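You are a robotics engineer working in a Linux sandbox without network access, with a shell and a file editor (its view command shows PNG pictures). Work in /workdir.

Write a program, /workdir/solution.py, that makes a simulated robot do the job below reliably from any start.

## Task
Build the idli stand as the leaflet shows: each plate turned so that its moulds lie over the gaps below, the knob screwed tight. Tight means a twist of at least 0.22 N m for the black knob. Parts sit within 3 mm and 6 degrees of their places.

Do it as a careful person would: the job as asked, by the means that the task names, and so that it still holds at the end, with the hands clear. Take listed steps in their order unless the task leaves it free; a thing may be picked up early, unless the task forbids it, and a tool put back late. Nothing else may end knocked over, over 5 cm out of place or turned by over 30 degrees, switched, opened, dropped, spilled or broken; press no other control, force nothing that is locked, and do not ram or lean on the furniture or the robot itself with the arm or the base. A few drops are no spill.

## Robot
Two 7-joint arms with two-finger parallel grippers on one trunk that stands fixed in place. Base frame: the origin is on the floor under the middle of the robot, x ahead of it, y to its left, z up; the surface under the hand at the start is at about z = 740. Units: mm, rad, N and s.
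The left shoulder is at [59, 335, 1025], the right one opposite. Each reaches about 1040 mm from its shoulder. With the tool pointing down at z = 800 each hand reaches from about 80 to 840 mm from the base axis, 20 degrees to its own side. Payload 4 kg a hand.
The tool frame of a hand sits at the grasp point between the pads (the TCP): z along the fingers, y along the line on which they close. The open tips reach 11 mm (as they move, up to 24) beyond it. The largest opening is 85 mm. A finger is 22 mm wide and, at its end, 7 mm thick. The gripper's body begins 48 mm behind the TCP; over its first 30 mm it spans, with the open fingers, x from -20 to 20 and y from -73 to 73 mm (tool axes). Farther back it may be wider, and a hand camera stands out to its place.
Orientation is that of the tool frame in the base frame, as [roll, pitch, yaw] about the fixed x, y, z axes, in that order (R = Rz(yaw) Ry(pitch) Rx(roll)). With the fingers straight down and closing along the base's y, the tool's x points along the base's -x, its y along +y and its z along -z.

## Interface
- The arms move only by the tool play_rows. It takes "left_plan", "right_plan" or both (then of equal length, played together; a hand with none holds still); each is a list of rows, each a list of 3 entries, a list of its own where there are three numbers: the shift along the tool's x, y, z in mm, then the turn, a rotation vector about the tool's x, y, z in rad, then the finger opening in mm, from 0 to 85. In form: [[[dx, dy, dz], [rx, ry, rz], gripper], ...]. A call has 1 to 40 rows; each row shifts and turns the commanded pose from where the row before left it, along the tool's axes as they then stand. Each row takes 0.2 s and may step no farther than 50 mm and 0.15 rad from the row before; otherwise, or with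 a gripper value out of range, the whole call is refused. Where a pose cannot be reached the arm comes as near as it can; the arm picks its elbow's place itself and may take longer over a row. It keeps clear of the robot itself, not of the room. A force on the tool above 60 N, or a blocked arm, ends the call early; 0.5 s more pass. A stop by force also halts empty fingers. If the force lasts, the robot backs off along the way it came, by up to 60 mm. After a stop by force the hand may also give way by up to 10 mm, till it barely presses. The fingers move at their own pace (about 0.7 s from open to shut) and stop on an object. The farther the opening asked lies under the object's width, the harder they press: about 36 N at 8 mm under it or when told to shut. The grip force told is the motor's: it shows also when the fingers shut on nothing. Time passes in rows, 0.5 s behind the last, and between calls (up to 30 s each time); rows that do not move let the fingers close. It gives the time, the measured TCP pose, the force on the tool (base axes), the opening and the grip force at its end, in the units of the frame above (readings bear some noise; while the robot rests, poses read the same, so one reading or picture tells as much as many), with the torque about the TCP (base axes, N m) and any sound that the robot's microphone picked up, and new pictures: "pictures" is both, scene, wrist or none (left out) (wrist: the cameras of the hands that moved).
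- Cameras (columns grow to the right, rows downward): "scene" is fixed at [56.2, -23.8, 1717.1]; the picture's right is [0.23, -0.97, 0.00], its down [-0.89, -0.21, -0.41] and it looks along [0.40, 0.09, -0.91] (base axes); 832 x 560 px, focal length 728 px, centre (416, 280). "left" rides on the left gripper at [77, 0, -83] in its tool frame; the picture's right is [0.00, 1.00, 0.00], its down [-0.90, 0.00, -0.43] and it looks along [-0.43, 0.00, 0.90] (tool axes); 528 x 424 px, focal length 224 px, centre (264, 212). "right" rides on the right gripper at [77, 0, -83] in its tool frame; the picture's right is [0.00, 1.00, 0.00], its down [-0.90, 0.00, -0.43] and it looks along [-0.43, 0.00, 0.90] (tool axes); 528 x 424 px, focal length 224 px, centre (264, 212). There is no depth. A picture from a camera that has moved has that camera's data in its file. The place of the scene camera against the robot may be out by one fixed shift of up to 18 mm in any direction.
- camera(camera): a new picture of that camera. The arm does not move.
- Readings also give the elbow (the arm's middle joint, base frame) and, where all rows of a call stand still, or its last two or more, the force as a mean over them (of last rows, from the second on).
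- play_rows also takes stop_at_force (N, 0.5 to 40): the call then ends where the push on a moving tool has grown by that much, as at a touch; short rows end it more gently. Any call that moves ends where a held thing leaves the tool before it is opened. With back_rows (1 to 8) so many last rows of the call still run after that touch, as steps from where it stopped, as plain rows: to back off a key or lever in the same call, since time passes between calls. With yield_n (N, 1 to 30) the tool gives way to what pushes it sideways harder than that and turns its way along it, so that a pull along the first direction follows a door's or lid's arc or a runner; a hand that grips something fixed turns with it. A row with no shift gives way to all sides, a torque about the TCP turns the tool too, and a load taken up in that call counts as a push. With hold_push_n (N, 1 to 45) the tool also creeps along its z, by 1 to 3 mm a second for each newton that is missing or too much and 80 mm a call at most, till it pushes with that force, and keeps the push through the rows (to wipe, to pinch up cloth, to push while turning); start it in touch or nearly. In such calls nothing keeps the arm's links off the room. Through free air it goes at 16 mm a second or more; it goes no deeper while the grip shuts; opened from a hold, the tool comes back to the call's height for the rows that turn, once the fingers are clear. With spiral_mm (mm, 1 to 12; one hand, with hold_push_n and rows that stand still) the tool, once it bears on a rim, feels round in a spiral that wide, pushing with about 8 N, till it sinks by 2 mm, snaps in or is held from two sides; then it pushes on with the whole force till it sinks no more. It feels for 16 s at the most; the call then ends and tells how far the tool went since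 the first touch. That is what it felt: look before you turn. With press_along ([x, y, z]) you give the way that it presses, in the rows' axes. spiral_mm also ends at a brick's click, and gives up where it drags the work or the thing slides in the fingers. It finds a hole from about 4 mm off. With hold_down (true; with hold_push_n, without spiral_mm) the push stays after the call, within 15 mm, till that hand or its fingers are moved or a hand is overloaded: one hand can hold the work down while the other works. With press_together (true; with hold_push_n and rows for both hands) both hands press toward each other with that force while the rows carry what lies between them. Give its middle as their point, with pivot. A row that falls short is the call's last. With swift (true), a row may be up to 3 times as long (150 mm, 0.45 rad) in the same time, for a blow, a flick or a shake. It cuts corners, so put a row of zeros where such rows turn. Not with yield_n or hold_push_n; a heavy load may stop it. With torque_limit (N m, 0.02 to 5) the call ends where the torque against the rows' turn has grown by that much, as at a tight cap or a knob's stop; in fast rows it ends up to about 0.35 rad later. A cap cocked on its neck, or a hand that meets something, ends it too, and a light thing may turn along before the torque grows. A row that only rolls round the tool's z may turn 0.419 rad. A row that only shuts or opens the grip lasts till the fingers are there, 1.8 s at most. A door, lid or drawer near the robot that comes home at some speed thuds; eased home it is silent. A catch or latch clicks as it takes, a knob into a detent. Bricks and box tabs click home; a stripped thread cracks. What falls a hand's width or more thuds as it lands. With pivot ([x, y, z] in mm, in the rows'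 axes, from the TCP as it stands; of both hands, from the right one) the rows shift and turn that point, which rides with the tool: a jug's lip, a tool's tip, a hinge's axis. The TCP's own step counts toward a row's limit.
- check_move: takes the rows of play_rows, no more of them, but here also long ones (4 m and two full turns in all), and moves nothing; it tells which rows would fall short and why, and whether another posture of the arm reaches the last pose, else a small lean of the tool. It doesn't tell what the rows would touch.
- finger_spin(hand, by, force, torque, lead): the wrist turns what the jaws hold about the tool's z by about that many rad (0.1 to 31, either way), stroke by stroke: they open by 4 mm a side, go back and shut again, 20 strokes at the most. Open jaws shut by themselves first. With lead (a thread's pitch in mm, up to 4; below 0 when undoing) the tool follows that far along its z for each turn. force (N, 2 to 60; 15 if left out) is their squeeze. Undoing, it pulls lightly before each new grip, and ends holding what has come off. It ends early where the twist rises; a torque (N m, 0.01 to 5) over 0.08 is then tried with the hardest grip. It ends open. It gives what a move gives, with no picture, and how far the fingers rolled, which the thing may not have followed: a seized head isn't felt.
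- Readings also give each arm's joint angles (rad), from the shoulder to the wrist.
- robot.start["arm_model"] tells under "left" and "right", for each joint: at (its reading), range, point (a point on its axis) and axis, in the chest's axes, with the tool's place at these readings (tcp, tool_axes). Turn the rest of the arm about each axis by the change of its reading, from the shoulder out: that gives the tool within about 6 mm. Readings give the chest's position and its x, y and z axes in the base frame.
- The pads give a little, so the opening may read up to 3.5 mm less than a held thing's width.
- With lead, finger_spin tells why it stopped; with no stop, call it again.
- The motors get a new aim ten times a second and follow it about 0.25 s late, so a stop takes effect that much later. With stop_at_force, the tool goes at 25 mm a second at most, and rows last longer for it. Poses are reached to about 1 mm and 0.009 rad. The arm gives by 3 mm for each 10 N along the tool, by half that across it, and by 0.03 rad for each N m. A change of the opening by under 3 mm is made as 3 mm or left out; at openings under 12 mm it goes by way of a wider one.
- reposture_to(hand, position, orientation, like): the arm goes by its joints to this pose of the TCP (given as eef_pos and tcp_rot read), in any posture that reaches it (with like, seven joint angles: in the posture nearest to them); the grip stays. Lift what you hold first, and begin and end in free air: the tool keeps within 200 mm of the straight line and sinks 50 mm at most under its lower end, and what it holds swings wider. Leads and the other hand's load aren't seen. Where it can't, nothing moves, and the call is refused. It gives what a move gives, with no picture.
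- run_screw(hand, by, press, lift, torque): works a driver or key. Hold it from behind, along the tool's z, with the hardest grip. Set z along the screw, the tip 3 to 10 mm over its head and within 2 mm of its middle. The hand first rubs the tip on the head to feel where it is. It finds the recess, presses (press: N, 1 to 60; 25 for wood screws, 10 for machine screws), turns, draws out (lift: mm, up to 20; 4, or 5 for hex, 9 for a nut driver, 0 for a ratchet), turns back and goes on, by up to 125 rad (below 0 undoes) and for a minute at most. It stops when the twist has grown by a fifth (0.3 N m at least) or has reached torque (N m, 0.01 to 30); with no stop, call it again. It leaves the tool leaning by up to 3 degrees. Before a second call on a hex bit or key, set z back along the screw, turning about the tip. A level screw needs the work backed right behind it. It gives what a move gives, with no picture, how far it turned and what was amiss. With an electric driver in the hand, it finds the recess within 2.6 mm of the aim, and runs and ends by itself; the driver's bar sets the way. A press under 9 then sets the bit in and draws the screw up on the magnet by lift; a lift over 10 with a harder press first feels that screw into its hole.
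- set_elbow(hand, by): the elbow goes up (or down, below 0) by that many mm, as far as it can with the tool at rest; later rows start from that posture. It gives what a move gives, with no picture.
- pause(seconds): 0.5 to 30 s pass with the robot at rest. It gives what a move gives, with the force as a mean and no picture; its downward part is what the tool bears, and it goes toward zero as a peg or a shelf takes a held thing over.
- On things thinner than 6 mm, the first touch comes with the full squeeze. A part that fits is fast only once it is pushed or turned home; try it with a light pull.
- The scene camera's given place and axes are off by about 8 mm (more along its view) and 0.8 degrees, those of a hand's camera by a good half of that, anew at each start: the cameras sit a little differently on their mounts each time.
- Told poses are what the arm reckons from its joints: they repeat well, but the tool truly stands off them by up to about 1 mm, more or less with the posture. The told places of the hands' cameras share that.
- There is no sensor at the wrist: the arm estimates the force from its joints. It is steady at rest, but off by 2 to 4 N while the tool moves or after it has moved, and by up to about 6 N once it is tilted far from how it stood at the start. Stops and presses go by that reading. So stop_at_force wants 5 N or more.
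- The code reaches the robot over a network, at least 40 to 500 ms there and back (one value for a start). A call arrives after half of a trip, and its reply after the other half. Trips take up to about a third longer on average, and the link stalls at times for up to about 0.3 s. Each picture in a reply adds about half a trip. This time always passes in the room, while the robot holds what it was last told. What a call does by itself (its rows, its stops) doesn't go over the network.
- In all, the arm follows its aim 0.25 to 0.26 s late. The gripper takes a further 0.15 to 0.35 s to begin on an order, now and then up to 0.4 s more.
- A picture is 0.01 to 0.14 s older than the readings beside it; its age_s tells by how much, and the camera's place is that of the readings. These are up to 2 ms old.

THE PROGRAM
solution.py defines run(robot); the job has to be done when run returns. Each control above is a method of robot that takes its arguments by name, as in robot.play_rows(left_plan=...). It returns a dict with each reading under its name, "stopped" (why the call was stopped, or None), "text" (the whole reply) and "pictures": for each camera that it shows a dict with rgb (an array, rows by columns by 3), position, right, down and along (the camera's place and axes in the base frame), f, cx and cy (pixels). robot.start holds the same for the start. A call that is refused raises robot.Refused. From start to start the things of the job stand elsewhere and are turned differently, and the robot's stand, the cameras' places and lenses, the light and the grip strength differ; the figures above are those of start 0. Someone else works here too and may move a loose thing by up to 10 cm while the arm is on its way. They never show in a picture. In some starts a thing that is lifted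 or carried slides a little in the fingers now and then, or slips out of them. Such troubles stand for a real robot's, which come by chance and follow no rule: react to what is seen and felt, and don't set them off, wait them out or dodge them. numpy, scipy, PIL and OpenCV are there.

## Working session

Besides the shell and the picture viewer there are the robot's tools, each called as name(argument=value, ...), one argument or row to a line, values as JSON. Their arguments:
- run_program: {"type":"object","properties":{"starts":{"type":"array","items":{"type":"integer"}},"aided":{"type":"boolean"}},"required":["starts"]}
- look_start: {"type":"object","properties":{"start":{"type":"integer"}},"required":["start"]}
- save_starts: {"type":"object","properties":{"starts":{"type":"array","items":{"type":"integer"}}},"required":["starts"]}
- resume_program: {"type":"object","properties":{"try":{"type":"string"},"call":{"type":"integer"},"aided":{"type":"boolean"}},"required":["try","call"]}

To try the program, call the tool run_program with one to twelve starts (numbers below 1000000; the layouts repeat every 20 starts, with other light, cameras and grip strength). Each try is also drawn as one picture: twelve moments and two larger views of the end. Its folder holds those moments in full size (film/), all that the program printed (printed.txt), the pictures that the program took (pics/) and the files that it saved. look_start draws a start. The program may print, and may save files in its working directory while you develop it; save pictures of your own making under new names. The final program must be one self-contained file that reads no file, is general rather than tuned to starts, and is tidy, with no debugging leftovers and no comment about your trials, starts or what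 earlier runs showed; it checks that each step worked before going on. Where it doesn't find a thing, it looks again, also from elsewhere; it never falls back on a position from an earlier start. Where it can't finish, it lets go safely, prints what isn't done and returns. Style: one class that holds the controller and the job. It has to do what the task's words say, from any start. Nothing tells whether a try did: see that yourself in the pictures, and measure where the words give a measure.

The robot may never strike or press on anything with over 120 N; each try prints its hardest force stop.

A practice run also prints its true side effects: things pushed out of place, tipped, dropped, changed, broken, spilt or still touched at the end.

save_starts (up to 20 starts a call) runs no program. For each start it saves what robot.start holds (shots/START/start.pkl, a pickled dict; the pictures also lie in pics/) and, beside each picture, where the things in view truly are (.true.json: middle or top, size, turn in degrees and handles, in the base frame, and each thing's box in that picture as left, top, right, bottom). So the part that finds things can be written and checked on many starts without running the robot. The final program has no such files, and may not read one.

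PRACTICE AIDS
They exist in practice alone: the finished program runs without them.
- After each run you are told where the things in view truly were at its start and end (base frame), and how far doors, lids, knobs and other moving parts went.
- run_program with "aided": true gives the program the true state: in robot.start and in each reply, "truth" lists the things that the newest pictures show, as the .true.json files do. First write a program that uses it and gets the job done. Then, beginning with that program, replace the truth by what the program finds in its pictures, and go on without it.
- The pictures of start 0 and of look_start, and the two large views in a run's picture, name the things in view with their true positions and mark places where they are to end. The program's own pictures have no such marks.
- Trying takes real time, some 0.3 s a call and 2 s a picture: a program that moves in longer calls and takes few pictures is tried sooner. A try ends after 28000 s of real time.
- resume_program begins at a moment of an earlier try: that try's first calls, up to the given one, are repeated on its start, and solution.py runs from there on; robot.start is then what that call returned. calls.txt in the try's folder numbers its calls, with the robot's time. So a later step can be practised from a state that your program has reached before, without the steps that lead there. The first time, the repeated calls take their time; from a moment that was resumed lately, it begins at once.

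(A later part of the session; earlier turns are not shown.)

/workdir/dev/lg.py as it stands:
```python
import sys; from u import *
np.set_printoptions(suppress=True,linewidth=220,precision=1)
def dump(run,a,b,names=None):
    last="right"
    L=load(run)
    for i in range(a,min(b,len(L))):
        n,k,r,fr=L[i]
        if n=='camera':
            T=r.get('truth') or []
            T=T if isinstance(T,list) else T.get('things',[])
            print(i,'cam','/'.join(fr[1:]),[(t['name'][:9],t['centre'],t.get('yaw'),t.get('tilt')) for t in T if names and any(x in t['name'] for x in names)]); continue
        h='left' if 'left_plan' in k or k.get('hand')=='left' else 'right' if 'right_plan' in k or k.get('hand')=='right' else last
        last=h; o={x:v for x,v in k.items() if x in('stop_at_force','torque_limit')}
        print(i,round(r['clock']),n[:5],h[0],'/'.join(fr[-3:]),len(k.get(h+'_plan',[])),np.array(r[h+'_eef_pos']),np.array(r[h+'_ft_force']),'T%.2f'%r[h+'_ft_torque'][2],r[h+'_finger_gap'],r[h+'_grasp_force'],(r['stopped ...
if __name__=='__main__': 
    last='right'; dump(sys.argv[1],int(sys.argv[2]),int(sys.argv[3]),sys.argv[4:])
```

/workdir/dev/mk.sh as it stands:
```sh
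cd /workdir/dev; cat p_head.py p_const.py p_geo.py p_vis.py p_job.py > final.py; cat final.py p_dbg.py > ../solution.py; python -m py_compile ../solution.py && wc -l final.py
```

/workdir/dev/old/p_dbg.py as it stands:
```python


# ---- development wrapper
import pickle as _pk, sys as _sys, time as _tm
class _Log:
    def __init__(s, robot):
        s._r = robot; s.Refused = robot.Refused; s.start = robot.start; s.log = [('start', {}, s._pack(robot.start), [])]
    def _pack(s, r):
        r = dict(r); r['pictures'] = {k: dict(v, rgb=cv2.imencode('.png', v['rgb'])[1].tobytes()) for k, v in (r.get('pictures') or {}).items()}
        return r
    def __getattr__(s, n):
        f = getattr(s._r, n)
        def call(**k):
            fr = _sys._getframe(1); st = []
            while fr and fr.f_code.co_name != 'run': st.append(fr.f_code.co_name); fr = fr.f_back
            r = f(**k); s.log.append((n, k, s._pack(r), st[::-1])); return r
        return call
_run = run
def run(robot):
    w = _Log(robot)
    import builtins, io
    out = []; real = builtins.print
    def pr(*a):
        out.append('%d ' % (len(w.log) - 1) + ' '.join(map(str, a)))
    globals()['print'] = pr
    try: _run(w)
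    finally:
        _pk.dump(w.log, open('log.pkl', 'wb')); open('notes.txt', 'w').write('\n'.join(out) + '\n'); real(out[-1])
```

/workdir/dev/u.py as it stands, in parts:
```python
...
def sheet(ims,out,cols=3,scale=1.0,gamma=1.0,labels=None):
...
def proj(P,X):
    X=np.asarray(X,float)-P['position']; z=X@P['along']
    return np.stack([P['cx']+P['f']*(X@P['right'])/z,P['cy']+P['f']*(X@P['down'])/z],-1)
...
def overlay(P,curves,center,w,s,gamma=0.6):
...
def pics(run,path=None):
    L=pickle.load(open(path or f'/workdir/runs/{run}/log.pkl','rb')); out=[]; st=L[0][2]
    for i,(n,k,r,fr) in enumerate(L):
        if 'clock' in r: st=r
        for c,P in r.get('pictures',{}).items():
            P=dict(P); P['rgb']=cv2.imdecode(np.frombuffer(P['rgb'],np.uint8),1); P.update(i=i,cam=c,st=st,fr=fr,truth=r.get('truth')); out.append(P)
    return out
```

```bash
cd /workdir/dev; for s in 12 14 16 17; do echo == $s; grep -v -E "turn_knob|check_hold True|calibrate|fell_onto_rod False|settle|thread True|read_table False|pick True plate" ../runs/026_start$s/notes.txt | sed -E "s/\{'plate.*'sleeve'/sleeve/" | cut -c1-150 | head -24; done; python lg.py 026_start10 341 353 sleeve | cut -c1-260
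```

```text
== 12
105 pick True sleeve right [397.0, 19.0] 0.61 [-0.82, 0.61] -1.2 19.4 [397.203, 19.624, 740.913, 0.312, 0.0, 0.0]
107 X fall sleeve 113 0.43 [395.0, 19.0]
112 put_down False [397.0, 20.0, 741.0]
146 read_table True True [389.0, -115.0] sleeve: [[260.0, -191.0], [275.0, 10.0], [355.0, -254.0], [464.0, 386.0, 750.0, 1.59]]}
160 pick True sleeve right [260.0, -191.0] 0.61 [-1.6, 0.61] -1.2 26.6 [259.698, -192.212, 741.083, 1.05, 0.0, 0.0]
222 pick True sleeve right [275.0, 10.0] 0.61 [-0.3, 0.61] -0.6 26.0 [274.966, 9.411, 741.076, 0.137, 0.0, 0.0]
224 X fall sleeve 83 0.47 [275.0, 11.0]
229 put_down False [275.0, 9.0, 741.0]
263 read_table True False [391.0, -119.0] sleeve: [[355.0, -254.0], [465.0, 386.0, 750.0, 1.59]]}
279 pick True sleeve left [355.0, -254.0] 0.61 [-0.74, 0.61] 0.0 4.7 [353.679, -253.655, 739.487, -0.794, 0.0, 0.0]
311 X fall plate 112 0.08 [522.0, 88.0]
316 put_down False [523.0, 88.0, 741.0]
350 read_table True False [386.0, -116.0] sleeve: [[464.0, 386.0, 750.0, 1.57]]}
369 X fall plate 194 0.0 [518.0, 86.0]
373 put_down False [520.0, 87.0, 741.0]
407 read_table True False [386.0, -116.0] sleeve: [[464.0, 385.0, 750.0, 1.57]]}
440 Not finished: no hand can get at the sleeve.  Still to do: sleeve, plate, sleeve, plate, washer, knob, tighten the knob.
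== 14
105 pick True sleeve right [497.0, -3.0] 0.61 [-0.56, 0.61] -0.6 14.6 [497.932, -3.709, 740.437, 0.705, 0.0, 0.0]
132 pick True knob right [660.0, 60.0] 0.35 [0.32, 0.35] -0.0 30.0 [660.172, 59.21, 740.721, 0.155, 0.0, 0.0]
138 put_down True [625.0, -45.0, 741.0]
188 pick True sleeve left [367.0, 184.0] 0.61 [1.08, 0.61] 0.6 13.6 [365.749, 185.693, 739.278, -0.498, 0.0, 0.0]
217 pick True sleeve left [635.0, 176.0] 0.0 [0.04, 0.0] 0.0 30.0 [635.222, 176.655, 739.149, -0.265, 0.0, 0.0]
219 X fall sleeve 197 0.58 [634.0, 177.0]
224 put_down False [355.0, -30.0, 741.0]
258 read_table True True [503.0, 102.0] sleeve: [[299.0, 152.0], [496.0, 213.0, 750.0, 1.67]]}
276 X fall plate 191 0.15 [390.0, -143.0]
280 put_down False [392.0, -142.0, 741.0]
314 read_table True True [502.0, 102.0] sleeve: [[298.0, 152.0], [495.0, 215.0, 750.0, 1.65]]}
332 X fall plate 113 0.03 [388.0, -134.0]
337 put_down False [388.0, -134.0, 741.0]
371 read_table True True [502.0, 102.0] sleeve: [[299.0, 152.0], [496.0, 214.0, 750.0, 1.67]]}
389 X fall plate 105 0.07 [387.0, -133.0]
394 put_down False [388.0, -133.0, 741.0]
428 read_table True True [503.0, 102.0] sleeve: [[299.0, 152.0], [496.0, 214.0, 750.0, 1.66]]}
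473 pick True sleeve left [299.0, 152.0] 0.5 [2.38, 0.5] 1.2 10.4 [297.905, 153.529, 739.351, -0.913, 0.0, 0.0]
522 Not finished: no hand can get at the sleeve.  Still to do: sleeve, plate, washer, knob, tighten the knob.
== 16
105 pick True sleeve right [392.0, 44.0] 0.61 [-0.82, 0.61] -0.6 13.9 [391.003, 43.241, 740.432, 0.701, 0.0, 0.0]
107 X fall sleeve 75 0.44 [391.0, 44.0]
112 put_down False [391.0, 43.0, 741.0]
146 read_table True False [506.0, 69.0] sleeve: [[288.0, 215.0], [296.0, 63.0], [618.0, 76.0]]}
162 pick True sleeve left [618.0, 76.0] 0.61 [1.08, 0.61] 0.6 19.5 [618.247, 77.966, 739.731, -0.547, 0.0, 0.0]
195 X fall plate 86 0.12 [403.0, 249.0]
200 put_down False [403.0, 249.0, 741.0]
234 read_table True False [503.0, 69.0] sleeve: [[288.0, 215.0], [296.0, 63.0]]}
243 pick False plate left [402.0, 248.0] 0.61 [1.19, 0.61] 1.2 30.0 
278 read_table True False [503.0, 69.0] sleeve: [[288.0, 215.0], [296.0, 63.0]]}
296 X fall plate 187 0.14 [466.0, 244.0]
300 put_down False [464.0, 245.0, 741.0]
334 read_table True False [503.0, 69.0] sleeve: [[288.0, 216.0], [296.0, 63.0]]}
354 put_down False [461.0, 249.0, 741.0]
388 read_table True False [503.0, 69.0] sleeve: [[288.0, 215.0], [296.0, 63.0]]}
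408 X fall plate 172 0.02 [458.0, 250.0]
413 put_down False [458.0, 251.0, 741.0]
447 read_table True False [503.0, 68.0] sleeve: [[288.0, 215.0], [296.0, 63.0]]}
493 pick True sleeve left [296.0, 63.0] 0.61 [2.38, 0.61] 1.2 9.4 [294.998, 63.685, 739.977, -0.394, 0.0, 0.0]
554 pick True sleeve right [288.0, 215.0] 0.0 [-1.6, 0.0] -1.8 16.1 [286.925, 213.836, 739.894, -1.638, 0.0, 0.0]
560 put_down True [340.0, -15.0, 741.0]
573 pick True sleeve right [340.0, -15.0] 0.5 [-1.34, 0.5] -0.6 11.9 [339.977, -16.267, 740.576, -1.224, 0.0, 0.0]
606 check_hold False plate [0.1, 0.3, -4.2] [-0.001, 0.003]
611 put_down True [598.0, -185.0, 741.0]
== 17
52 read_table True True [608.0, -60.0] sleeve: [[512.0, -183.0], [511.0, -131.0], [422.0, -137.0], [562.0, -250.0]]}
128 read_table True True [612.0, -64.0] sleeve: [[515.0, -190.0], [514.0, -137.0], [424.0, -144.0], [562.0, -248.0]]}
143 pick True sleeve right [514.0, -137.0] 0.61 [-0.82, 0.61] -0.6 17.4 [514.336, -138.362, 741.056, 0.996, 0.0, 0.0]
145 X fall sleeve 113 0.43 [515.0, -139.0]
150 put_down False [514.0, -138.0, 741.0]
184 read_table True True [612.0, -65.0] sleeve: [[515.0, -190.0], [424.0, -144.0], [561.0, -251.0], [512.0, 388.0, 750.0, 1.57]]}
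189 pick False sleeve left [523.0, 407.0] -0.87 [1.09, 0.7] 1.2 4.8 
224 read_table True True [611.0, -68.0] sleeve: [[515.0, -189.0], [424.0, -144.0], [561.0, -251.0], [512.0, 388.0, 750.0, 1.57]]}
227 pick False sleeve left [523.0, 407.0] -0.87 [1.08, 0.7] 1.2 4.0 
262 read_table True True [612.0, -64.0] sleeve: [[515.0, -190.0], [424.0, -144.0], [561.0, -252.0], [512.0, 389.0, 750.0, 1.57]]}
265 pick False sleeve left [523.0, 408.0] -0.87 [1.06, 0.7] 1.2 3.5 
300 read_table True True [610.0, -69.0] sleeve: [[515.0, -190.0], [424.0, -144.0], [562.0, -249.0], [512.0, 388.0, 750.0, 1.57]]}
306 pick False sleeve left [523.0, 407.0] -0.87 [1.09, 0.7] 1.2 4.7 
341 read_table True True [612.0, -64.0] sleeve: [[515.0, -190.0], [424.0, -144.0], [561.0, -252.0], [512.0, 389.0, 750.0, 1.58]]}
354 pick True sleeve left [424.0, -144.0] 0.61 [0.56, 0.61] 0.6 26.9 [425.729, -141.699, 739.676, 1.531, 0.0, 0.0]
356 X fall sleeve 77 0.42 [426.0, -142.0]
361 put_down False [426.0, -142.0, 741.0]
395 read_table True True [612.0, -63.0] sleeve: [[515.0, -190.0], [561.0, -252.0], [431.0, -133.0, 750.0, 1.6], [451.0, -123.0, 750.0, 1.63]]}
407 pick False sleeve left [450.0, -123.0] -0.87 [0.44, 0.73] 0.6 7.2 
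442 read_table True True [611.0, -68.0] sleeve: [[515.0, -190.0], [561.0, -251.0], [430.0, -133.0, 750.0, 1.6], [449.0, -124.0, 750.0, 1.58]]}
452 pick False sleeve left [450.0, -123.0] -0.87 [0.48, 0.73] 0.6 6.6 
487 read_table True True [612.0, -64.0] sleeve: [[515.0, -190.0], [561.0, -251.0], [431.0, -133.0, 750.0, 1.61], [450.0, -125.0, 750.0, 1.57]]}
497 pick False sleeve left [450.0, -122.0] -0.87 [0.54, 0.74] 0.6 7.5 
532 read_table True True [612.0, -64.0] sleeve: [[515.0, -190.0], [561.0, -252.0], [431.0, -133.0, 750.0, 1.6], [450.0, -125.0, 750.0, 1.59]]}
341 cam add/survey/overview/look [('spacer sl', [361.0, -45.0, 748.0], 85.0, 90), ('spacer sl', [319.0, 48.0, 748.0], -113.0, 90), ('spacer sl', [453.0, 99.0, 763.0], 180.0, 0), ('spacer sl', [256.0, 155.0, 751.0], 109.0, 0)]
342 548 play_ l pick/travel/move 11 [343.  -41.2 876.9] [ 0.5 -2.6  0.2] T0.32 33.5 0.1 
343 550 pause l move_aside/pick/look 0 [343.8 -41.5 876.8] [-0.3 -2.   0.1] T0.30 33.5 0.1 
344 cam add/tidy/move_aside/pick/look [('spacer sl', [361.0, -45.0, 748.0], 85.0, 90), ('spacer sl', [319.0, 48.0, 748.0], -113.0, 90), ('spacer sl', [453.0, 99.0, 763.0], 180.0, 0), ('spacer sl', [256.0, 155.0, 751.0], 109.0, 0)]
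345 551 play_ l move_aside/pick/move 4 [344.8 -43.6 794.7] [-1.2  0.4 -0.5] T0.14 33.5 0.1 
346 552 pause l move_aside/pick/look 0 [344.8 -43.3 794.9] [-1.2  0.6 -0.5] T0.14 33.5 0.0 
347 cam add/tidy/move_aside/pick/look [('spacer sl', [361.0, -45.0, 748.0], 85.0, 90), ('spacer sl', [319.0, 48.0, 748.0], -113.0, 90), ('spacer sl', [453.0, 99.0, 763.0], 180.0, 0), ('spacer sl', [256.0, 155.0, 751.0], 109.0, 0)]
348 554 play_ l move_aside/pick/move 5 [345.1 -43.2 771.4] [-1.6 -1.8 -0.4] T0.29 33.5 0.1 
349 555 play_ l bring/shift_by/move 3 [345.  -43.3 767. ] [-1.8 -2.4  0.8] T0.37 33.5 0.0 
350 556 pause l move_aside/pick/look 0 [345.  -43.4 767.3] [-1.8 -2.4  0.9] T0.36 33.5 0.0 
351 cam add/tidy/move_aside/pick/look [('spacer sl', [361.0, -45.0, 748.0], 85.0, 90), ('spacer sl', [319.0, 48.0, 748.0], -113.0, 90), ('spacer sl', [453.0, 99.0, 763.0], 180.0, 0), ('spacer sl', [256.0, 155.0, 751.0], 109.0, 0)]
352 558 play_ l rise/shift_by/move 9 [344.7 -43.8 973. ] [-1.2 -0.5  1.3] T0.07 85.2 0.1 
```

```bash
cd /workdir/dev; cat > ly.py <<'E'
import sys; from u import *
ims=[];lab=[]
for s in (0,2,9,10,12,14,16,17):
    P=pics('026_start%d'%s); seen={}
    for p in P:
        for t in p['truth'] or []:
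            if 'sleeve' in t['name'] and t.get('tilt',0)>45 and t['centre'][2]>730:
                c=np.array(t['centre']); u=proj(p,c); key=(int(c[0]//15),int(c[1]//15))
                if not(20<u[0]<508 and 20<u[1]<404): continue
                ph='pick' in p['fr']
                if seen.get((key,ph),0)>=(3 if ph else 2): continue
                seen[key,ph]=seen.get((key,ph),0)+1
                d=np.linalg.norm(c-p['position']); w=int(224*32/d)
                im=overlay(p,[],c,w,1,gamma=0.8); ims.append(cv2.resize(im,(150,150),interpolation=cv2.INTER_CUBIC)); lab.append('%d:%d d%d'%(s,p['i'],d))
print(len(ims)); sheet(ims[:60],'o.png',cols=10,labels=lab)
E
python ly.py
```

```text
51
```

View /workdir/dev/o.png

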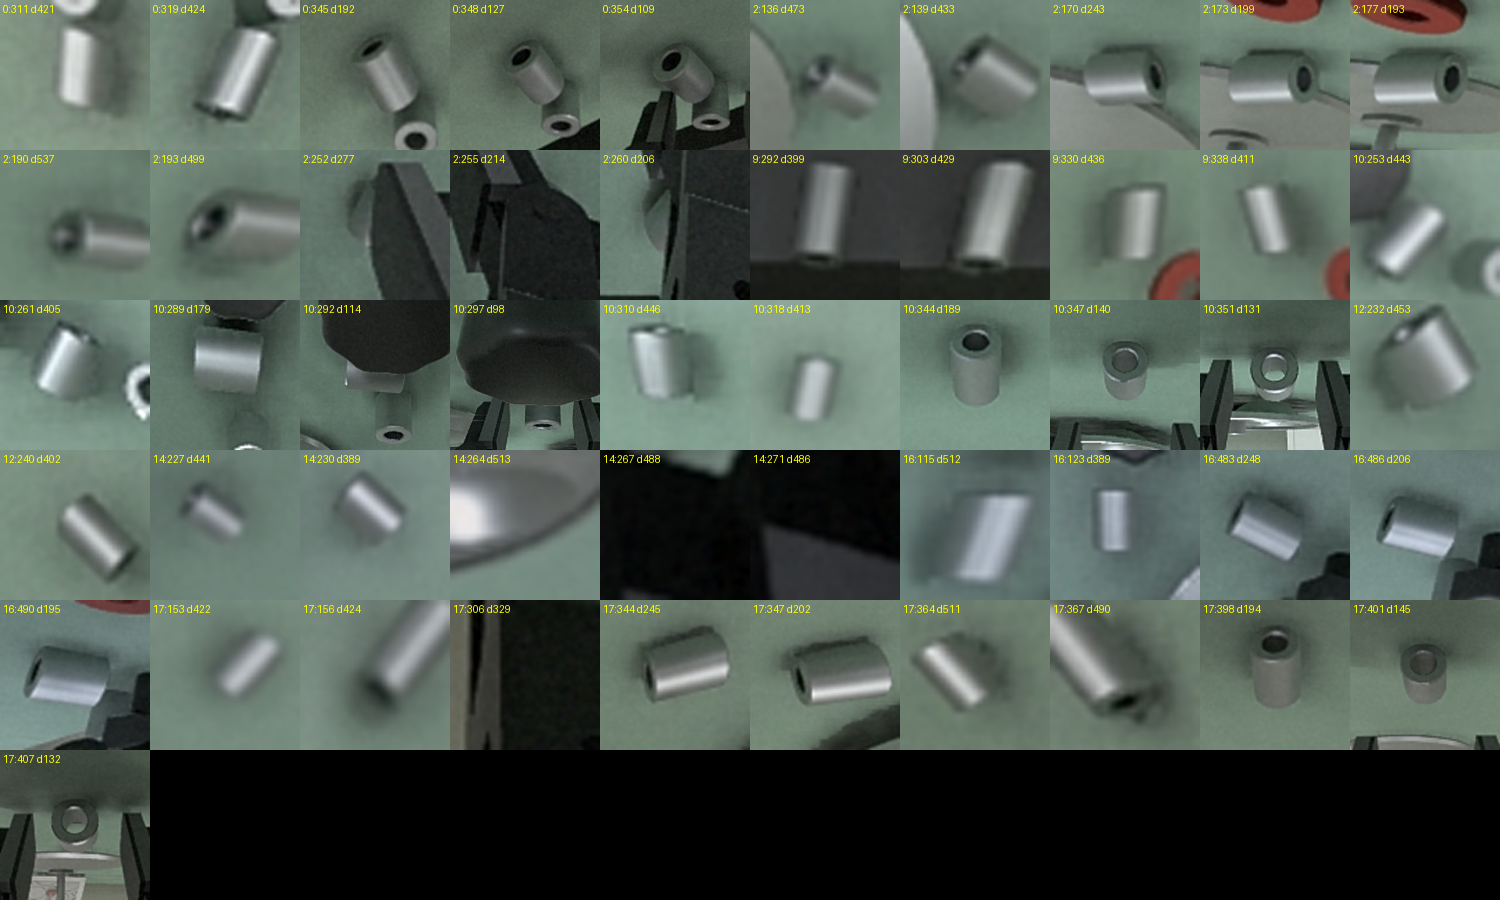

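```bash
cd /workdir/dev; sh mk.sh; tail -3 ../solution.py | cut -c1-80
```

```text
1193 final.py
    try: _run(w)
    finally:
        _pk.dump(w.log, open('log.pkl', 'wb')); open('notes.txt', 'w').write('\n
```

run_program(
  starts=[40,41,42,43,44,45,46,49,50,52,53,57],
  aided=true,
)

```text
start 40: the program ran to its end; ended at 916 s after 688 calls; force stops 0; side effects: none; picture: runs/027_start40/film.png
truly, at the start (base frame, mm): idli stand foot middle [509.0, -12.0, 823.0], turned -93.0 degrees; spacer sleeve middle [341.0, -10.0, 751.0], turned 113.0 degrees; idli plate middle [333.0, 221.0, 752.0], turned 105.0 degrees; spacer sleeve middle [354.0, 79.0, 751.0], turned 94.0 degrees; idli plate middle [316.0, -232.0, 752.0], turned -91.0 degrees; spacer sleeve middle [410.0, 94.0, 751.0], turned -153.0 degrees; idli plate middle [550.0, 231.0, 752.0], turned 74.0 degrees; spacer sleeve middle [243.0, 7.0, 751.0], turned -111.0 degrees; idli plate middle [532.0, -213.0, 752.0], turned 132.0 degrees; red washer middle [386.0, 7.0, 742.0], turned -23.0 degrees; black knob middle [362.0, -89.0, 755.0], turned 169.0 degrees; samosa middle [400.0, -430.0, 757.0], turned 21.0 degrees; chilli chutney middle [480.0, -431.0, 757.0], turned -65.0 degrees; samosa middle [315.0, -431.0, 757.0], turned 7.0 degrees; steel tray middle [395.0, -470.0, 745.0], turned 90.0 degrees; leaflet middle [787.0, 8.0, 873.0], turned -96.0 degrees
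truly, at the end (base frame, mm): idli stand foot middle [507.0, -10.0, 823.0], turned 155.0 degrees; idli plate middle [507.0, -10.0, 842.0], turned 8.0 degrees; idli plate middle [507.0, -10.0, 876.0], turned 143.0 degrees; idli plate middle [507.0, -10.0, 774.0], turned -80.0 degrees; idli plate middle [507.0, -10.0, 808.0], turned 54.0 degrees; black knob middle [507.0, -10.0, 909.0], turned -20.0 degrees; samosa middle [391.0, -510.0, 757.0], turned -166.0 degrees; samosa middle [305.0, -510.0, 757.0], turned -180.0 degrees; samosa middle [400.0, -430.0, 757.0], turned 21.0 degrees; samosa middle [315.0, -431.0, 757.0], turned 7.0 degrees; steel tray middle [395.0, -470.0, 745.0], turned 90.0 degrees; mint chutney middle [480.0, -509.0, 757.0], turned -90.0 degrees; chilli chutney middle [480.0, -431.0, 757.0], turned -65.0 degrees; spice tin lid middle [465.0, 490.0, 756.0], turned 90.0 degrees; spice tin middle [465.0, 720.0, 766.0], turned 90.0 degrees
686 The idli stand is built and its knob is tight, at about 0.41 N m.

start 41: the program ran to its end; ended at 1098 s after 617 calls; force stops 0; side effects: none; picture: runs/027_start41/film.png
truly, at the start (base frame, mm): idli stand foot middle [416.0, -2.0, 823.0], turned -83.0 degrees; spacer sleeve middle [306.0, 53.0, 751.0], turned 18.0 degrees; idli plate middle [327.0, 191.0, 752.0], turned 108.0 degrees; spacer sleeve middle [537.0, 85.0, 751.0], turned 164.0 degrees; idli plate middle [344.0, -240.0, 752.0], turned 161.0 degrees; spacer sleeve middle [624.0, 28.0, 751.0], turned 119.0 degrees; idli plate middle [556.0, 209.0, 752.0], turned 82.0 degrees; spacer sleeve middle [297.0, -56.0, 751.0], turned -173.0 degrees; idli plate middle [541.0, -217.0, 752.0], turned 123.0 degrees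; red washer middle [557.0, -32.0, 742.0], turned 106.0 degrees; black knob middle [258.0, 21.0, 755.0], turned -99.0 degrees; chilli chutney middle [480.0, -431.0, 757.0], turned -65.0 degrees; spice tin lid middle [465.0, 490.0, 756.0], turned 90.0 degrees; leaflet middle [786.0, 25.0, 873.0], turned -94.0 degrees; samosa middle [400.0, -430.0, 757.0], turned 21.0 degrees; steel tray middle [395.0, -470.0, 745.0], turned 90.0 degrees
truly, at the end (base frame, mm): idli stand foot middle [415.0, -3.0, 823.0], turned -85.0 degrees; spacer sleeve middle [415.0, -4.0, 831.0], turned 17.0 degrees; idli plate middle [414.0, -4.0, 808.0], turned 10.0 degrees; spacer sleeve middle [414.0, -3.0, 866.0], turned 164.0 degrees; idli plate middle [415.0, -4.0, 876.0], turned -169.0 degrees; idli plate middle [414.0, -4.0, 774.0], turned 54.0 degrees; idli plate middle [415.0, -4.0, 842.0], turned 145.0 degrees; red washer middle [415.0, -4.0, 891.0], turned 93.0 degrees; samosa middle [391.0, -510.0, 757.0], turned -166.0 degrees; samosa middle [305.0, -510.0, 757.0], turned -180.0 degrees; fennel cup middle [290.0, 490.0, 761.0], turned 170.0 degrees; samosa middle [400.0, -430.0, 757.0], turned 21.0 degrees; samosa middle [315.0, -431.0, 757.0], turned 7.0 degrees; steel tray middle [395.0, -470.0, 745.0], turned 90.0 degrees; mint chutney middle [480.0, -509.0, 757.0], turned -90.0 degrees; turmeric cup middle [298.0, 582.0, 761.0], turned 130.0 degrees
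615 The idli stand is built and its knob is tight, at about 0.46 N m.

start 42: the program ran to its end; ended at 1061 s after 578 calls; force stops 0; side effects: none; picture: runs/027_start42/film.png
truly, at the start (base frame, mm): idli stand foot middle [508.0, -44.0, 823.0], turned 90.0 degrees; spacer sleeve middle [312.0, -33.0, 751.0], turned -82.0 degrees; idli plate middle [383.0, 199.0, 752.0], turned -166.0 degrees; spacer sleeve middle [404.0, -117.0, 751.0], turned -31.0 degrees; idli plate middle [370.0, -251.0, 752.0], turned 93.0 degrees; spacer sleeve middle [514.0, 63.0, 751.0], turned 71.0 degrees; idli plate middle [598.0, 236.0, 752.0], turned 90.0 degrees; spacer sleeve middle [275.0, -81.0, 751.0], turned 160.0 degrees; idli plate middle [588.0, -276.0, 752.0], turned 122.0 degrees; red washer middle [455.0, 70.0, 742.0], turned 121.0 degrees; black knob middle [570.0, 78.0, 755.0], turned 143.0 degrees; spice tin lid middle [515.0, 440.0, 756.0], turned 90.0 degrees; fennel cup middle [340.0, 440.0, 761.0], turned 170.0 degrees; turmeric cup middle [348.0, 532.0, 761.0], turned 130.0 degrees; samosa middle [450.0, -480.0, 757.0], turned 21.0 degrees; samosa middle [366.0, -480.0, 757.0], turned 7.0 degrees
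truly, at the end (base frame, mm): idli stand foot middle [508.0, -44.0, 823.0], turned 88.0 degrees; idli plate middle [508.0, -44.0, 808.0], turned 100.0 degrees; idli plate middle [508.0, -43.0, 876.0], turned 101.0 degrees; idli plate middle [509.0, -43.0, 774.0], turned 54.0 degrees; idli plate middle [508.0, -43.0, 842.0], turned 145.0 degrees; red washer middle [508.0, -43.0, 891.0], turned 110.0 degrees; fennel cup middle [340.0, 440.0, 761.0], turned 170.0 degrees; samosa middle [366.0, -480.0, 757.0], turned 7.0 degrees; turmeric cup middle [348.0, 532.0, 761.0], turned 130.0 degrees; samosa middle [356.0, -560.0, 757.0], turned -180.0 degrees; samosa middle [450.0, -480.0, 757.0], turned 21.0 degrees; samosa middle [441.0, -560.0, 757.0], turned -166.0 degrees; steel tray middle [445.0, -520.0, 745.0], turned 90.0 degrees; mustard cup middle [340.0, 624.0, 761.0], turned 90.0 degrees; chilli chutney middle [530.0, -481.0, 757.0], turned -65.0 degrees; spice tin lid middle [515.0, 440.0, 756.0], turned 90.0 degrees
576 The idli stand is built and its knob is tight, at about 0.46 N m.

start 43: the program ran to its end; ended at 995 s after 730 calls; force stops 0; side effects: none; picture: runs/027_start43/film.png
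truly, at the start (base frame, mm): idli stand foot middle [475.0, 96.0, 823.0], turned 90.0 degrees; spacer sleeve middle [365.0, 41.0, 751.0], turned 158.0 degrees; idli plate middle [383.0, 326.0, 752.0], turned 108.0 degrees; spacer sleeve middle [282.0, 106.0, 751.0], turned -98.0 degrees; idli plate middle [355.0, -138.0, 752.0], turned -3.0 degrees; spacer sleeve middle [594.0, 94.0, 751.0], turned 60.0 degrees; idli plate middle [599.0, 277.0, 752.0], turned 96.0 degrees; spacer sleeve middle [291.0, 49.0, 751.0], turned -140.0 degrees; idli plate middle [581.0, -145.0, 752.0], turned 120.0 degrees; red washer middle [359.0, 94.0, 742.0], turned -2.0 degrees; black knob middle [349.0, -11.0, 755.0], turned 14.0 degrees; samosa middle [450.0, -330.0, 757.0], turned 21.0 degrees; chilli chutney middle [530.0, -331.0, 757.0], turned -65.0 degrees; samosa middle [365.0, -331.0, 757.0], turned 7.0 degrees; leaflet middle [823.0, 191.0, 873.0], turned -95.0 degrees; steel tray middle [445.0, -370.0, 745.0], turned 90.0 degrees
truly, at the end (base frame, mm): idli stand foot middle [473.0, 93.0, 823.0], turned 40.0 degrees; idli plate middle [473.0, 92.0, 876.0], turned 26.0 degrees; idli plate middle [473.0, 92.0, 842.0], turned -18.0 degrees; idli plate middle [473.0, 93.0, 808.0], turned 27.0 degrees; idli plate middle [473.0, 93.0, 774.0], turned 73.0 degrees; black knob middle [473.0, 93.0, 909.0], turned -96.0 degrees; samosa middle [355.0, -410.0, 757.0], turned -180.0 degrees; fennel cup middle [340.0, 590.0, 761.0], turned 170.0 degrees; samosa middle [441.0, -410.0, 757.0], turned -166.0 degrees; samosa middle [365.0, -331.0, 757.0], turned 7.0 degrees; steel tray middle [445.0, -370.0, 745.0], turned 90.0 degrees; samosa middle [450.0, -330.0, 757.0], turned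 21.0 degrees; mint chutney middle [530.0, -409.0, 757.0], turned -90.0 degrees; turmeric cup middle [348.0, 682.0, 761.0], turned 130.0 degrees; spice tin lid middle [515.0, 590.0, 756.0], turned 90.0 degrees; chilli chutney middle [530.0, -331.0, 757.0], turned -65.0 degrees
728 The idli stand is built and its knob is tight, at about 0.42 N m.

start 44: the program ran to its end; ended at 985 s after 650 calls; force stops 0; side effects: none; picture: runs/027_start44/film.png
truly, at the start (base frame, mm): idli stand foot middle [441.0, 17.0, 823.0], turned 88.0 degrees; spacer sleeve middle [294.0, 43.0, 751.0], turned 48.0 degrees; idli plate middle [319.0, 229.0, 752.0], turned -2.0 degrees; spacer sleeve middle [582.0, -17.0, 751.0], turned -71.0 degrees; idli plate middle [344.0, -213.0, 752.0], turned 164.0 degrees; spacer sleeve middle [336.0, 115.0, 751.0], turned 171.0 degrees; idli plate middle [530.0, 207.0, 752.0], turned 84.0 degrees; spacer sleeve middle [384.0, 110.0, 751.0], turned 104.0 degrees; idli plate middle [541.0, -185.0, 752.0], turned 138.0 degrees; red washer middle [239.0, 36.0, 742.0], turned -161.0 degrees; black knob middle [315.0, -43.0, 755.0], turned -66.0 degrees; leaflet middle [778.0, -56.0, 873.0], turned -91.0 degrees; spice tin lid middle [465.0, 490.0, 756.0], turned 90.0 degrees; chilli chutney middle [480.0, -431.0, 757.0], turned -65.0 degrees; samosa middle [400.0, -430.0, 757.0], turned 21.0 degrees; samosa middle [316.0, -430.0, 757.0], turned 7.0 degrees
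truly, at the end (base frame, mm): idli stand foot middle [438.0, 20.0, 823.0], turned 79.0 degrees; idli plate middle [438.0, 20.0, 842.0], turned -22.0 degrees; idli plate middle [438.0, 20.0, 876.0], turned 114.0 degrees; idli plate middle [438.0, 20.0, 808.0], turned 23.0 degrees; idli plate middle [438.0, 20.0, 774.0], turned 158.0 degrees; red washer middle [438.0, 20.0, 891.0], turned -146.0 degrees; black knob middle [438.0, 20.0, 909.0], turned -78.0 degrees; samosa middle [391.0, -510.0, 757.0], turned -166.0 degrees; fennel cup middle [290.0, 490.0, 761.0], turned 170.0 degrees; samosa middle [306.0, -510.0, 757.0], turned -180.0 degrees; samosa middle [400.0, -430.0, 757.0], turned 21.0 degrees; samosa middle [316.0, -430.0, 757.0], turned 7.0 degrees; steel tray middle [395.0, -470.0, 745.0], turned 90.0 degrees; mint chutney middle [480.0, -509.0, 757.0], turned -90.0 degrees; turmeric cup middle [298.0, 582.0, 761.0], turned 130.0 degrees; chilli chutney middle [480.0, -431.0, 757.0], turned -65.0 degrees
648 The idli stand is built and its knob is tight, at about 0.46 N m.

start 45: the program ran to its end; ended at 925 s after 688 calls; force stops 0; side effects: none; picture: runs/027_start45/film.png
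truly, at the start (base frame, mm): idli stand foot middle [557.0, 25.0, 823.0], turned -170.0 degrees; spacer sleeve middle [251.0, 29.0, 751.0], turned 50.0 degrees; idli plate middle [333.0, 205.0, 752.0], turned 115.0 degrees; spacer sleeve middle [278.0, -26.0, 751.0], turned -4.0 degrees; idli plate middle [357.0, -192.0, 752.0], turned 147.0 degrees; spacer sleeve middle [449.0, 27.0, 751.0], turned -78.0 degrees; idli plate middle [556.0, 211.0, 752.0], turned 75.0 degrees; spacer sleeve middle [403.0, -6.0, 751.0], turned -58.0 degrees; idli plate middle [540.0, -231.0, 752.0], turned 121.0 degrees; red washer middle [330.0, 47.0, 742.0], turned 101.0 degrees; black knob middle [323.0, -25.0, 755.0], turned -171.0 degrees; spice tin lid middle [465.0, 490.0, 756.0], turned 90.0 degrees; leaflet middle [783.0, 26.0, 873.0], turned -86.0 degrees; chilli chutney middle [480.0, -431.0, 757.0], turned -65.0 degrees; fennel cup middle [290.0, 490.0, 761.0], turned 170.0 degrees; samosa middle [400.0, -430.0, 757.0], turned 21.0 degrees
truly, at the end (base frame, mm): idli plate middle [552.0, 27.0, 842.0], turned 6.0 degrees; idli plate middle [552.0, 26.0, 876.0], turned -40.0 degrees; red washer middle [553.0, 26.0, 891.0], turned -17.0 degrees; black knob middle [553.0, 26.0, 909.0], turned 3.0 degrees; samosa middle [391.0, -510.0, 757.0], turned -166.0 degrees; samosa middle [305.0, -510.0, 757.0], turned -180.0 degrees; samosa middle [400.0, -430.0, 757.0], turned 21.0 degrees; samosa middle [315.0, -431.0, 757.0], turned 7.0 degrees; steel tray middle [395.0, -470.0, 745.0], turned 90.0 degrees; mint chutney middle [480.0, -509.0, 757.0], turned -90.0 degrees; spice tin lid middle [465.0, 490.0, 756.0], turned 90.0 degrees; chilli chutney middle [480.0, -431.0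, 757.0], turned -65.0 degrees; spice tin middle [465.0, 720.0, 766.0], turned 90.0 degrees
686 The idli stand is built and its knob is tight, at about 0.43 N m.

start 46: the program ran to its end; ended at 1134 s after 574 calls; force stops 0; side effects: none; picture: runs/027_start46/film.png
truly, at the start (base frame, mm): idli stand foot middle [537.0, 108.0, 823.0], turned 178.0 degrees; spacer sleeve middle [321.0, 120.0, 751.0], turned 163.0 degrees; idli plate middle [340.0, 300.0, 752.0], turned 110.0 degrees; spacer sleeve middle [430.0, 28.0, 751.0], turned 63.0 degrees; idli plate middle [339.0, -111.0, 752.0], turned 154.0 degrees; spacer sleeve middle [223.0, 104.0, 751.0], turned 54.0 degrees; idli plate middle [556.0, 292.0, 752.0], turned 74.0 degrees; spacer sleeve middle [369.0, 141.0, 751.0], turned 175.0 degrees; idli plate middle [540.0, -146.0, 752.0], turned 116.0 degrees; red washer middle [375.0, 33.0, 742.0], turned -56.0 degrees; black knob middle [295.0, 69.0, 755.0], turned -154.0 degrees; spice tin lid middle [465.0, 590.0, 756.0], turned 90.0 degrees; chilli chutney middle [480.0, -331.0, 757.0], turned -65.0 degrees; samosa middle [400.0, -330.0, 757.0], turned 21.0 degrees; samosa middle [315.0, -331.0, 757.0], turned 7.0 degrees; steel tray middle [395.0, -370.0, 745.0], turned 90.0 degrees
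truly, at the end (base frame, mm): idli plate middle [536.0, 109.0, 876.0], turned -13.0 degrees; idli plate middle [536.0, 109.0, 808.0], turned 166.0 degrees; idli plate middle [536.0, 109.0, 842.0], turned 31.0 degrees; idli plate middle [537.0, 108.0, 774.0], turned 121.0 degrees; red washer middle [536.0, 109.0, 891.0], turned -64.0 degrees; black knob middle [536.0, 109.0, 909.0], turned 151.0 degrees; samosa middle [391.0, -410.0, 757.0], turned -166.0 degrees; samosa middle [305.0, -410.0, 757.0], turned -180.0 degrees; fennel cup middle [290.0, 590.0, 761.0], turned 170.0 degrees; mint chutney middle [480.0, -409.0, 757.0], turned -90.0 degrees; steel tray middle [395.0, -370.0, 745.0], turned 90.0 degrees; samosa middle [400.0, -330.0, 757.0], turned 21.0 degrees; samosa middle [315.0, -331.0, 757.0], turned 7.0 degrees; spice tin lid middle [465.0, 590.0, 756.0], turned 90.0 degrees; chilli chutney middle [480.0, -331.0, 757.0], turned -65.0 degrees; turmeric cup middle [298.0, 682.0, 761.0], turned 130.0 degrees
572 The idli stand is built and its knob is tight, at about 0.45 N m.

start 49: the program ran to its end; ended at 970 s after 692 calls; force stops 0; side effects: none; picture: runs/027_start49/film.png
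truly, at the start (base frame, mm): idli stand foot middle [473.0, 28.0, 823.0], turned 89.0 degrees; spacer sleeve middle [289.0, 60.0, 751.0], turned 6.0 degrees; idli plate middle [340.0, 194.0, 752.0], turned 176.0 degrees; spacer sleeve middle [271.0, 8.0, 751.0], turned 118.0 degrees; idli plate middle [351.0, -238.0, 752.0], turned 146.0 degrees; spacer sleeve middle [596.0, 4.0, 751.0], turned 116.0 degrees; idli plate middle [554.0, 226.0, 752.0], turned 69.0 degrees; spacer sleeve middle [263.0, -73.0, 751.0], turned 115.0 degrees; idli plate middle [545.0, -206.0, 752.0], turned 130.0 degrees; red washer middle [341.0, 59.0, 742.0], turned 61.0 degrees; black knob middle [360.0, -71.0, 755.0], turned 77.0 degrees; chilli chutney middle [480.0, -431.0, 757.0], turned -65.0 degrees; samosa middle [400.0, -430.0, 757.0], turned 21.0 degrees; steel tray middle [395.0, -470.0, 745.0], turned 90.0 degrees; samosa middle [316.0, -430.0, 757.0], turned 7.0 degrees; mint chutney middle [480.0, -509.0, 757.0], turned -90.0 degrees
truly, at the end (base frame, mm): idli stand foot middle [476.0, 29.0, 823.0], turned 22.0 degrees; idli plate middle [477.0, 29.0, 842.0], turned 98.0 degrees; idli plate middle [477.0, 28.0, 808.0], turned 144.0 degrees; idli plate middle [476.0, 28.0, 876.0], turned -37.0 degrees; idli plate middle [476.0, 28.0, 774.0], turned 99.0 degrees; red washer middle [477.0, 29.0, 891.0], turned -14.0 degrees; black knob middle [476.0, 29.0, 909.0], turned -47.0 degrees; samosa middle [391.0, -510.0, 757.0], turned -166.0 degrees; fennel cup middle [290.0, 490.0, 761.0], turned 170.0 degrees; samosa middle [306.0, -510.0, 757.0], turned -180.0 degrees; samosa middle [400.0, -430.0, 757.0], turned 21.0 degrees; samosa middle [316.0, -430.0, 757.0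], turned 7.0 degrees; steel tray middle [395.0, -470.0, 745.0], turned 90.0 degrees; mint chutney middle [480.0, -509.0, 757.0], turned -90.0 degrees; turmeric cup middle [298.0, 582.0, 761.0], turned 130.0 degrees; chilli chutney middle [480.0, -431.0, 757.0], turned -65.0 degrees
690 The idli stand is built and its knob is tight, at about 0.43 N m.

start 50: the program ran to its end; ended at 903 s after 626 calls; force stops 0; side effects: none; picture: runs/027_start50/film.png
truly, at the start (base frame, mm): idli stand foot middle [455.0, 100.0, 823.0], turned 90.0 degrees; spacer sleeve middle [326.0, 78.0, 751.0], turned 47.0 degrees; idli plate middle [336.0, 286.0, 752.0], turned 177.0 degrees; spacer sleeve middle [584.0, 146.0, 751.0], turned 113.0 degrees; idli plate middle [334.0, -125.0, 752.0], turned 157.0 degrees; spacer sleeve middle [360.0, 129.0, 751.0], turned -168.0 degrees; idli plate middle [526.0, 330.0, 752.0], turned 87.0 degrees; spacer sleeve middle [256.0, 155.0, 751.0], turned 109.0 degrees; idli plate middle [531.0, -97.0, 752.0], turned 135.0 degrees; red washer middle [300.0, 140.0, 742.0], turned -159.0 degrees; black knob middle [560.0, 98.0, 755.0], turned 8.0 degrees; chilli chutney middle [480.0, -331.0, 757.0], turned -65.0 degrees; samosa middle [400.0, -330.0, 757.0], turned 21.0 degrees; spice tin lid middle [465.0, 590.0, 756.0], turned 90.0 degrees; mint chutney middle [480.0, -409.0, 757.0], turned -90.0 degrees; steel tray middle [395.0, -370.0, 745.0], turned 90.0 degrees
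truly, at the end (base frame, mm): idli plate middle [461.0, 101.0, 876.0], turned 92.0 degrees; idli plate middle [462.0, 101.0, 842.0], turned 136.0 degrees; idli plate middle [462.0, 101.0, 808.0], turned 91.0 degrees; idli plate middle [461.0, 101.0, 774.0], turned 136.0 degrees; red washer middle [461.0, 101.0, 891.0], turned -171.0 degrees; black knob middle [461.0, 101.0, 909.0], turned -14.0 degrees; samosa middle [391.0, -410.0, 757.0], turned -166.0 degrees; samosa middle [306.0, -410.0, 757.0], turned -180.0 degrees; fennel cup middle [290.0, 590.0, 761.0], turned 170.0 degrees; mint chutney middle [480.0, -409.0, 757.0], turned -90.0 degrees; steel tray middle [395.0, -370.0, 745.0], turned 90.0 degrees; samosa middle [400.0, -330.0, 757.0], turned 21.0 degrees; samosa middle [316.0, -330.0, 757.0], turned 7.0 degrees; spice tin lid middle [465.0, 590.0, 756.0], turned 90.0 degrees; chilli chutney middle [480.0, -331.0, 757.0], turned -65.0 degrees; turmeric cup middle [298.0, 682.0, 761.0], turned 130.0 degrees
624 The idli stand is built and its knob is tight, at about 0.51 N m.

start 52: the program ran to its end; ended at 918 s after 609 calls; force stops 0; side effects: none; picture: runs/027_start52/film.png
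truly, at the start (base frame, mm): idli stand foot middle [393.0, -117.0, 823.0], turned 24.0 degrees; spacer sleeve middle [275.0, 11.0, 751.0], turned -120.0 degrees; idli plate middle [334.0, 171.0, 752.0], turned -101.0 degrees; spacer sleeve middle [397.0, 21.0, 751.0], turned -179.0 degrees; idli plate middle [329.0, -375.0, 752.0], turned 90.0 degrees; spacer sleeve middle [260.0, -190.0, 751.0], turned 178.0 degrees; idli plate middle [526.0, 88.0, 752.0], turned 92.0 degrees; spacer sleeve middle [355.0, -253.0, 751.0], turned -105.0 degrees; idli plate middle [517.0, -315.0, 752.0], turned -96.0 degrees; red washer middle [326.0, 2.0, 742.0], turned -122.0 degrees; black knob middle [260.0, -107.0, 755.0], turned 136.0 degrees; chilli chutney middle [480.0, -531.0, 757.0], turned -65.0 degrees; samosa middle [400.0, -530.0, 757.0], turned 21.0 degrees; mint chutney middle [480.0, -609.0, 757.0], turned -90.0 degrees; steel tray middle [395.0, -570.0, 745.0], turned 90.0 degrees; samosa middle [315.0, -531.0, 757.0], turned 7.0 degrees
truly, at the end (base frame, mm): idli plate middle [390.0, -116.0, 876.0], turned 133.0 degrees; idli plate middle [390.0, -116.0, 808.0], turned 44.0 degrees; idli plate middle [390.0, -116.0, 842.0], turned -1.0 degrees; idli plate middle [390.0, -116.0, 774.0], turned 178.0 degrees; red washer middle [390.0, -116.0, 891.0], turned 129.0 degrees; black knob middle [390.0, -116.0, 909.0], turned 33.0 degrees; turmeric cup middle [298.0, 482.0, 761.0], turned 130.0 degrees; samosa middle [400.0, -530.0, 757.0], turned 21.0 degrees; samosa middle [315.0, -531.0, 757.0], turned 7.0 degrees; fennel cup middle [290.0, 390.0, 761.0], turned 170.0 degrees; chilli chutney middle [480.0, -531.0, 757.0], turned -65.0 degrees; steel tray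 middle [395.0, -570.0, 745.0], turned 90.0 degrees; samosa middle [391.0, -610.0, 757.0], turned -166.0 degrees; samosa middle [305.0, -610.0, 757.0], turned -180.0 degrees; spice tin lid middle [465.0, 390.0, 756.0], turned 90.0 degrees; mint chutney middle [480.0, -609.0, 757.0], turned -90.0 degrees
607 The idli stand is built and its knob is tight, at about 0.46 N m.

start 53: the program ran to its end; ended at 1288 s after 742 calls; force stops 0; side effects: none; picture: runs/027_start53/film.png
truly, at the start (base frame, mm): idli stand foot middle [441.0, 25.0, 823.0], turned -90.0 degrees; spacer sleeve middle [283.0, -13.0, 751.0], turned 165.0 degrees; idli plate middle [322.0, 234.0, 752.0], turned 99.0 degrees; spacer sleeve middle [289.0, 101.0, 751.0], turned 113.0 degrees; idli plate middle [341.0, -188.0, 752.0], turned 159.0 degrees; spacer sleeve middle [242.0, -7.0, 751.0], turned -109.0 degrees; idli plate middle [540.0, 188.0, 752.0], turned 90.0 degrees; spacer sleeve middle [474.0, -66.0, 751.0], turned 156.0 degrees; idli plate middle [543.0, -193.0, 752.0], turned 178.0 degrees; red washer middle [589.0, -38.0, 742.0], turned -140.0 degrees; black knob middle [342.0, -42.0, 755.0], turned 87.0 degrees; chilli chutney middle [480.0, -431.0, 757.0], turned -65.0 degrees; samosa middle [400.0, -430.0, 757.0], turned 21.0 degrees; spice tin lid middle [465.0, 490.0, 756.0], turned 90.0 degrees; steel tray middle [395.0, -470.0, 745.0], turned 90.0 degrees; leaflet middle [778.0, -87.0, 873.0], turned -96.0 degrees
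truly, at the end (base frame, mm): idli stand foot middle [440.0, 24.0, 823.0], turned -155.0 degrees; idli plate middle [440.0, 24.0, 876.0], turned 45.0 degrees; idli plate middle [440.0, 24.0, 842.0], turned 90.0 degrees; idli plate middle [441.0, 24.0, 774.0], turned 1.0 degrees; idli plate middle [440.0, 24.0, 808.0], turned 136.0 degrees; red washer middle [440.0, 23.0, 891.0], turned 153.0 degrees; black knob middle [440.0, 24.0, 909.0], turned -21.0 degrees; fennel cup middle [290.0, 490.0, 761.0], turned 170.0 degrees; samosa middle [391.0, -510.0, 757.0], turned -166.0 degrees; samosa middle [306.0, -510.0, 757.0], turned -180.0 degrees; samosa middle [400.0, -430.0, 757.0], turned 21.0 degrees; samosa middle [316.0, -430.0, 757.0], turned 7.0 degrees; steel tray middle [395.0, -470.0, 745.0], turned 90.0 degrees; turmeric cup middle [298.0, 582.0, 761.0], turned 130.0 degrees; mint chutney middle [480.0, -509.0, 757.0], turned -90.0 degrees; chilli chutney middle [480.0, -431.0, 757.0], turned -65.0 degrees
740 The idli stand is built and its knob is tight, at about 0.44 N m.

start 57: the program ran to its end; ended at 926 s after 696 calls; force stops 0; side effects: none; picture: runs/027_start57/film.png
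truly, at the start (base frame, mm): idli stand foot middle [613.0, -67.0, 823.0], turned 2.0 degrees; spacer sleeve middle [514.0, -138.0, 751.0], turned -123.0 degrees; idli plate middle [372.0, 122.0, 752.0], turned 80.0 degrees; spacer sleeve middle [425.0, -144.0, 751.0], turned -66.0 degrees; idli plate middle [346.0, -347.0, 752.0], turned -98.0 degrees; spacer sleeve middle [562.0, -251.0, 751.0], turned -118.0 degrees; idli plate middle [583.0, 146.0, 752.0], turned 90.0 degrees; spacer sleeve middle [516.0, -190.0, 751.0], turned -151.0 degrees; idli plate middle [567.0, -372.0, 752.0], turned 176.0 degrees; red washer middle [352.0, -111.0, 742.0], turned 72.0 degrees; black knob middle [634.0, -191.0, 755.0], turned -61.0 degrees; chilli chutney middle [530.0, -531.0, 757.0], turned -65.0 degrees; samosa middle [450.0, -530.0, 757.0], turned 21.0 degrees; samosa middle [366.0, -530.0, 757.0], turned 7.0 degrees; steel tray middle [445.0, -570.0, 745.0], turned 90.0 degrees; spice tin lid middle [515.0, 390.0, 756.0], turned 90.0 degrees
truly, at the end (base frame, mm): idli stand foot middle [609.0, -67.0, 823.0], turned 2.0 degrees; spacer sleeve middle [609.0, -67.0, 763.0], turned -83.0 degrees; idli plate middle [609.0, -66.0, 842.0], turned 28.0 degrees; spacer sleeve middle [609.0, -67.0, 797.0], turned -59.0 degrees; idli plate middle [609.0, -67.0, 808.0], turned -17.0 degrees; spacer sleeve middle [609.0, -66.0, 831.0], turned -97.0 degrees; idli plate middle [609.0, -67.0, 876.0], turned 72.0 degrees; spacer sleeve middle [609.0, -66.0, 865.0], turned -168.0 degrees; idli plate middle [609.0, -67.0, 774.0], turned -151.0 degrees; red washer middle [609.0, -66.0, 891.0], turned 62.0 degrees; black knob middle [609.0, -67.0, 909.0], turned -145.0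 degrees; turmeric cup middle [348.0, 482.0, 761.0], turned 130.0 degrees; samosa middle [366.0, -530.0, 757.0], turned 7.0 degrees; fennel cup middle [340.0, 390.0, 761.0], turned 170.0 degrees; mustard cup middle [340.0, 574.0, 761.0], turned 90.0 degrees; samosa middle [450.0, -530.0, 757.0], turned 21.0 degrees
694 The idli stand is built and its knob is tight, at about 0.41 N m.
```

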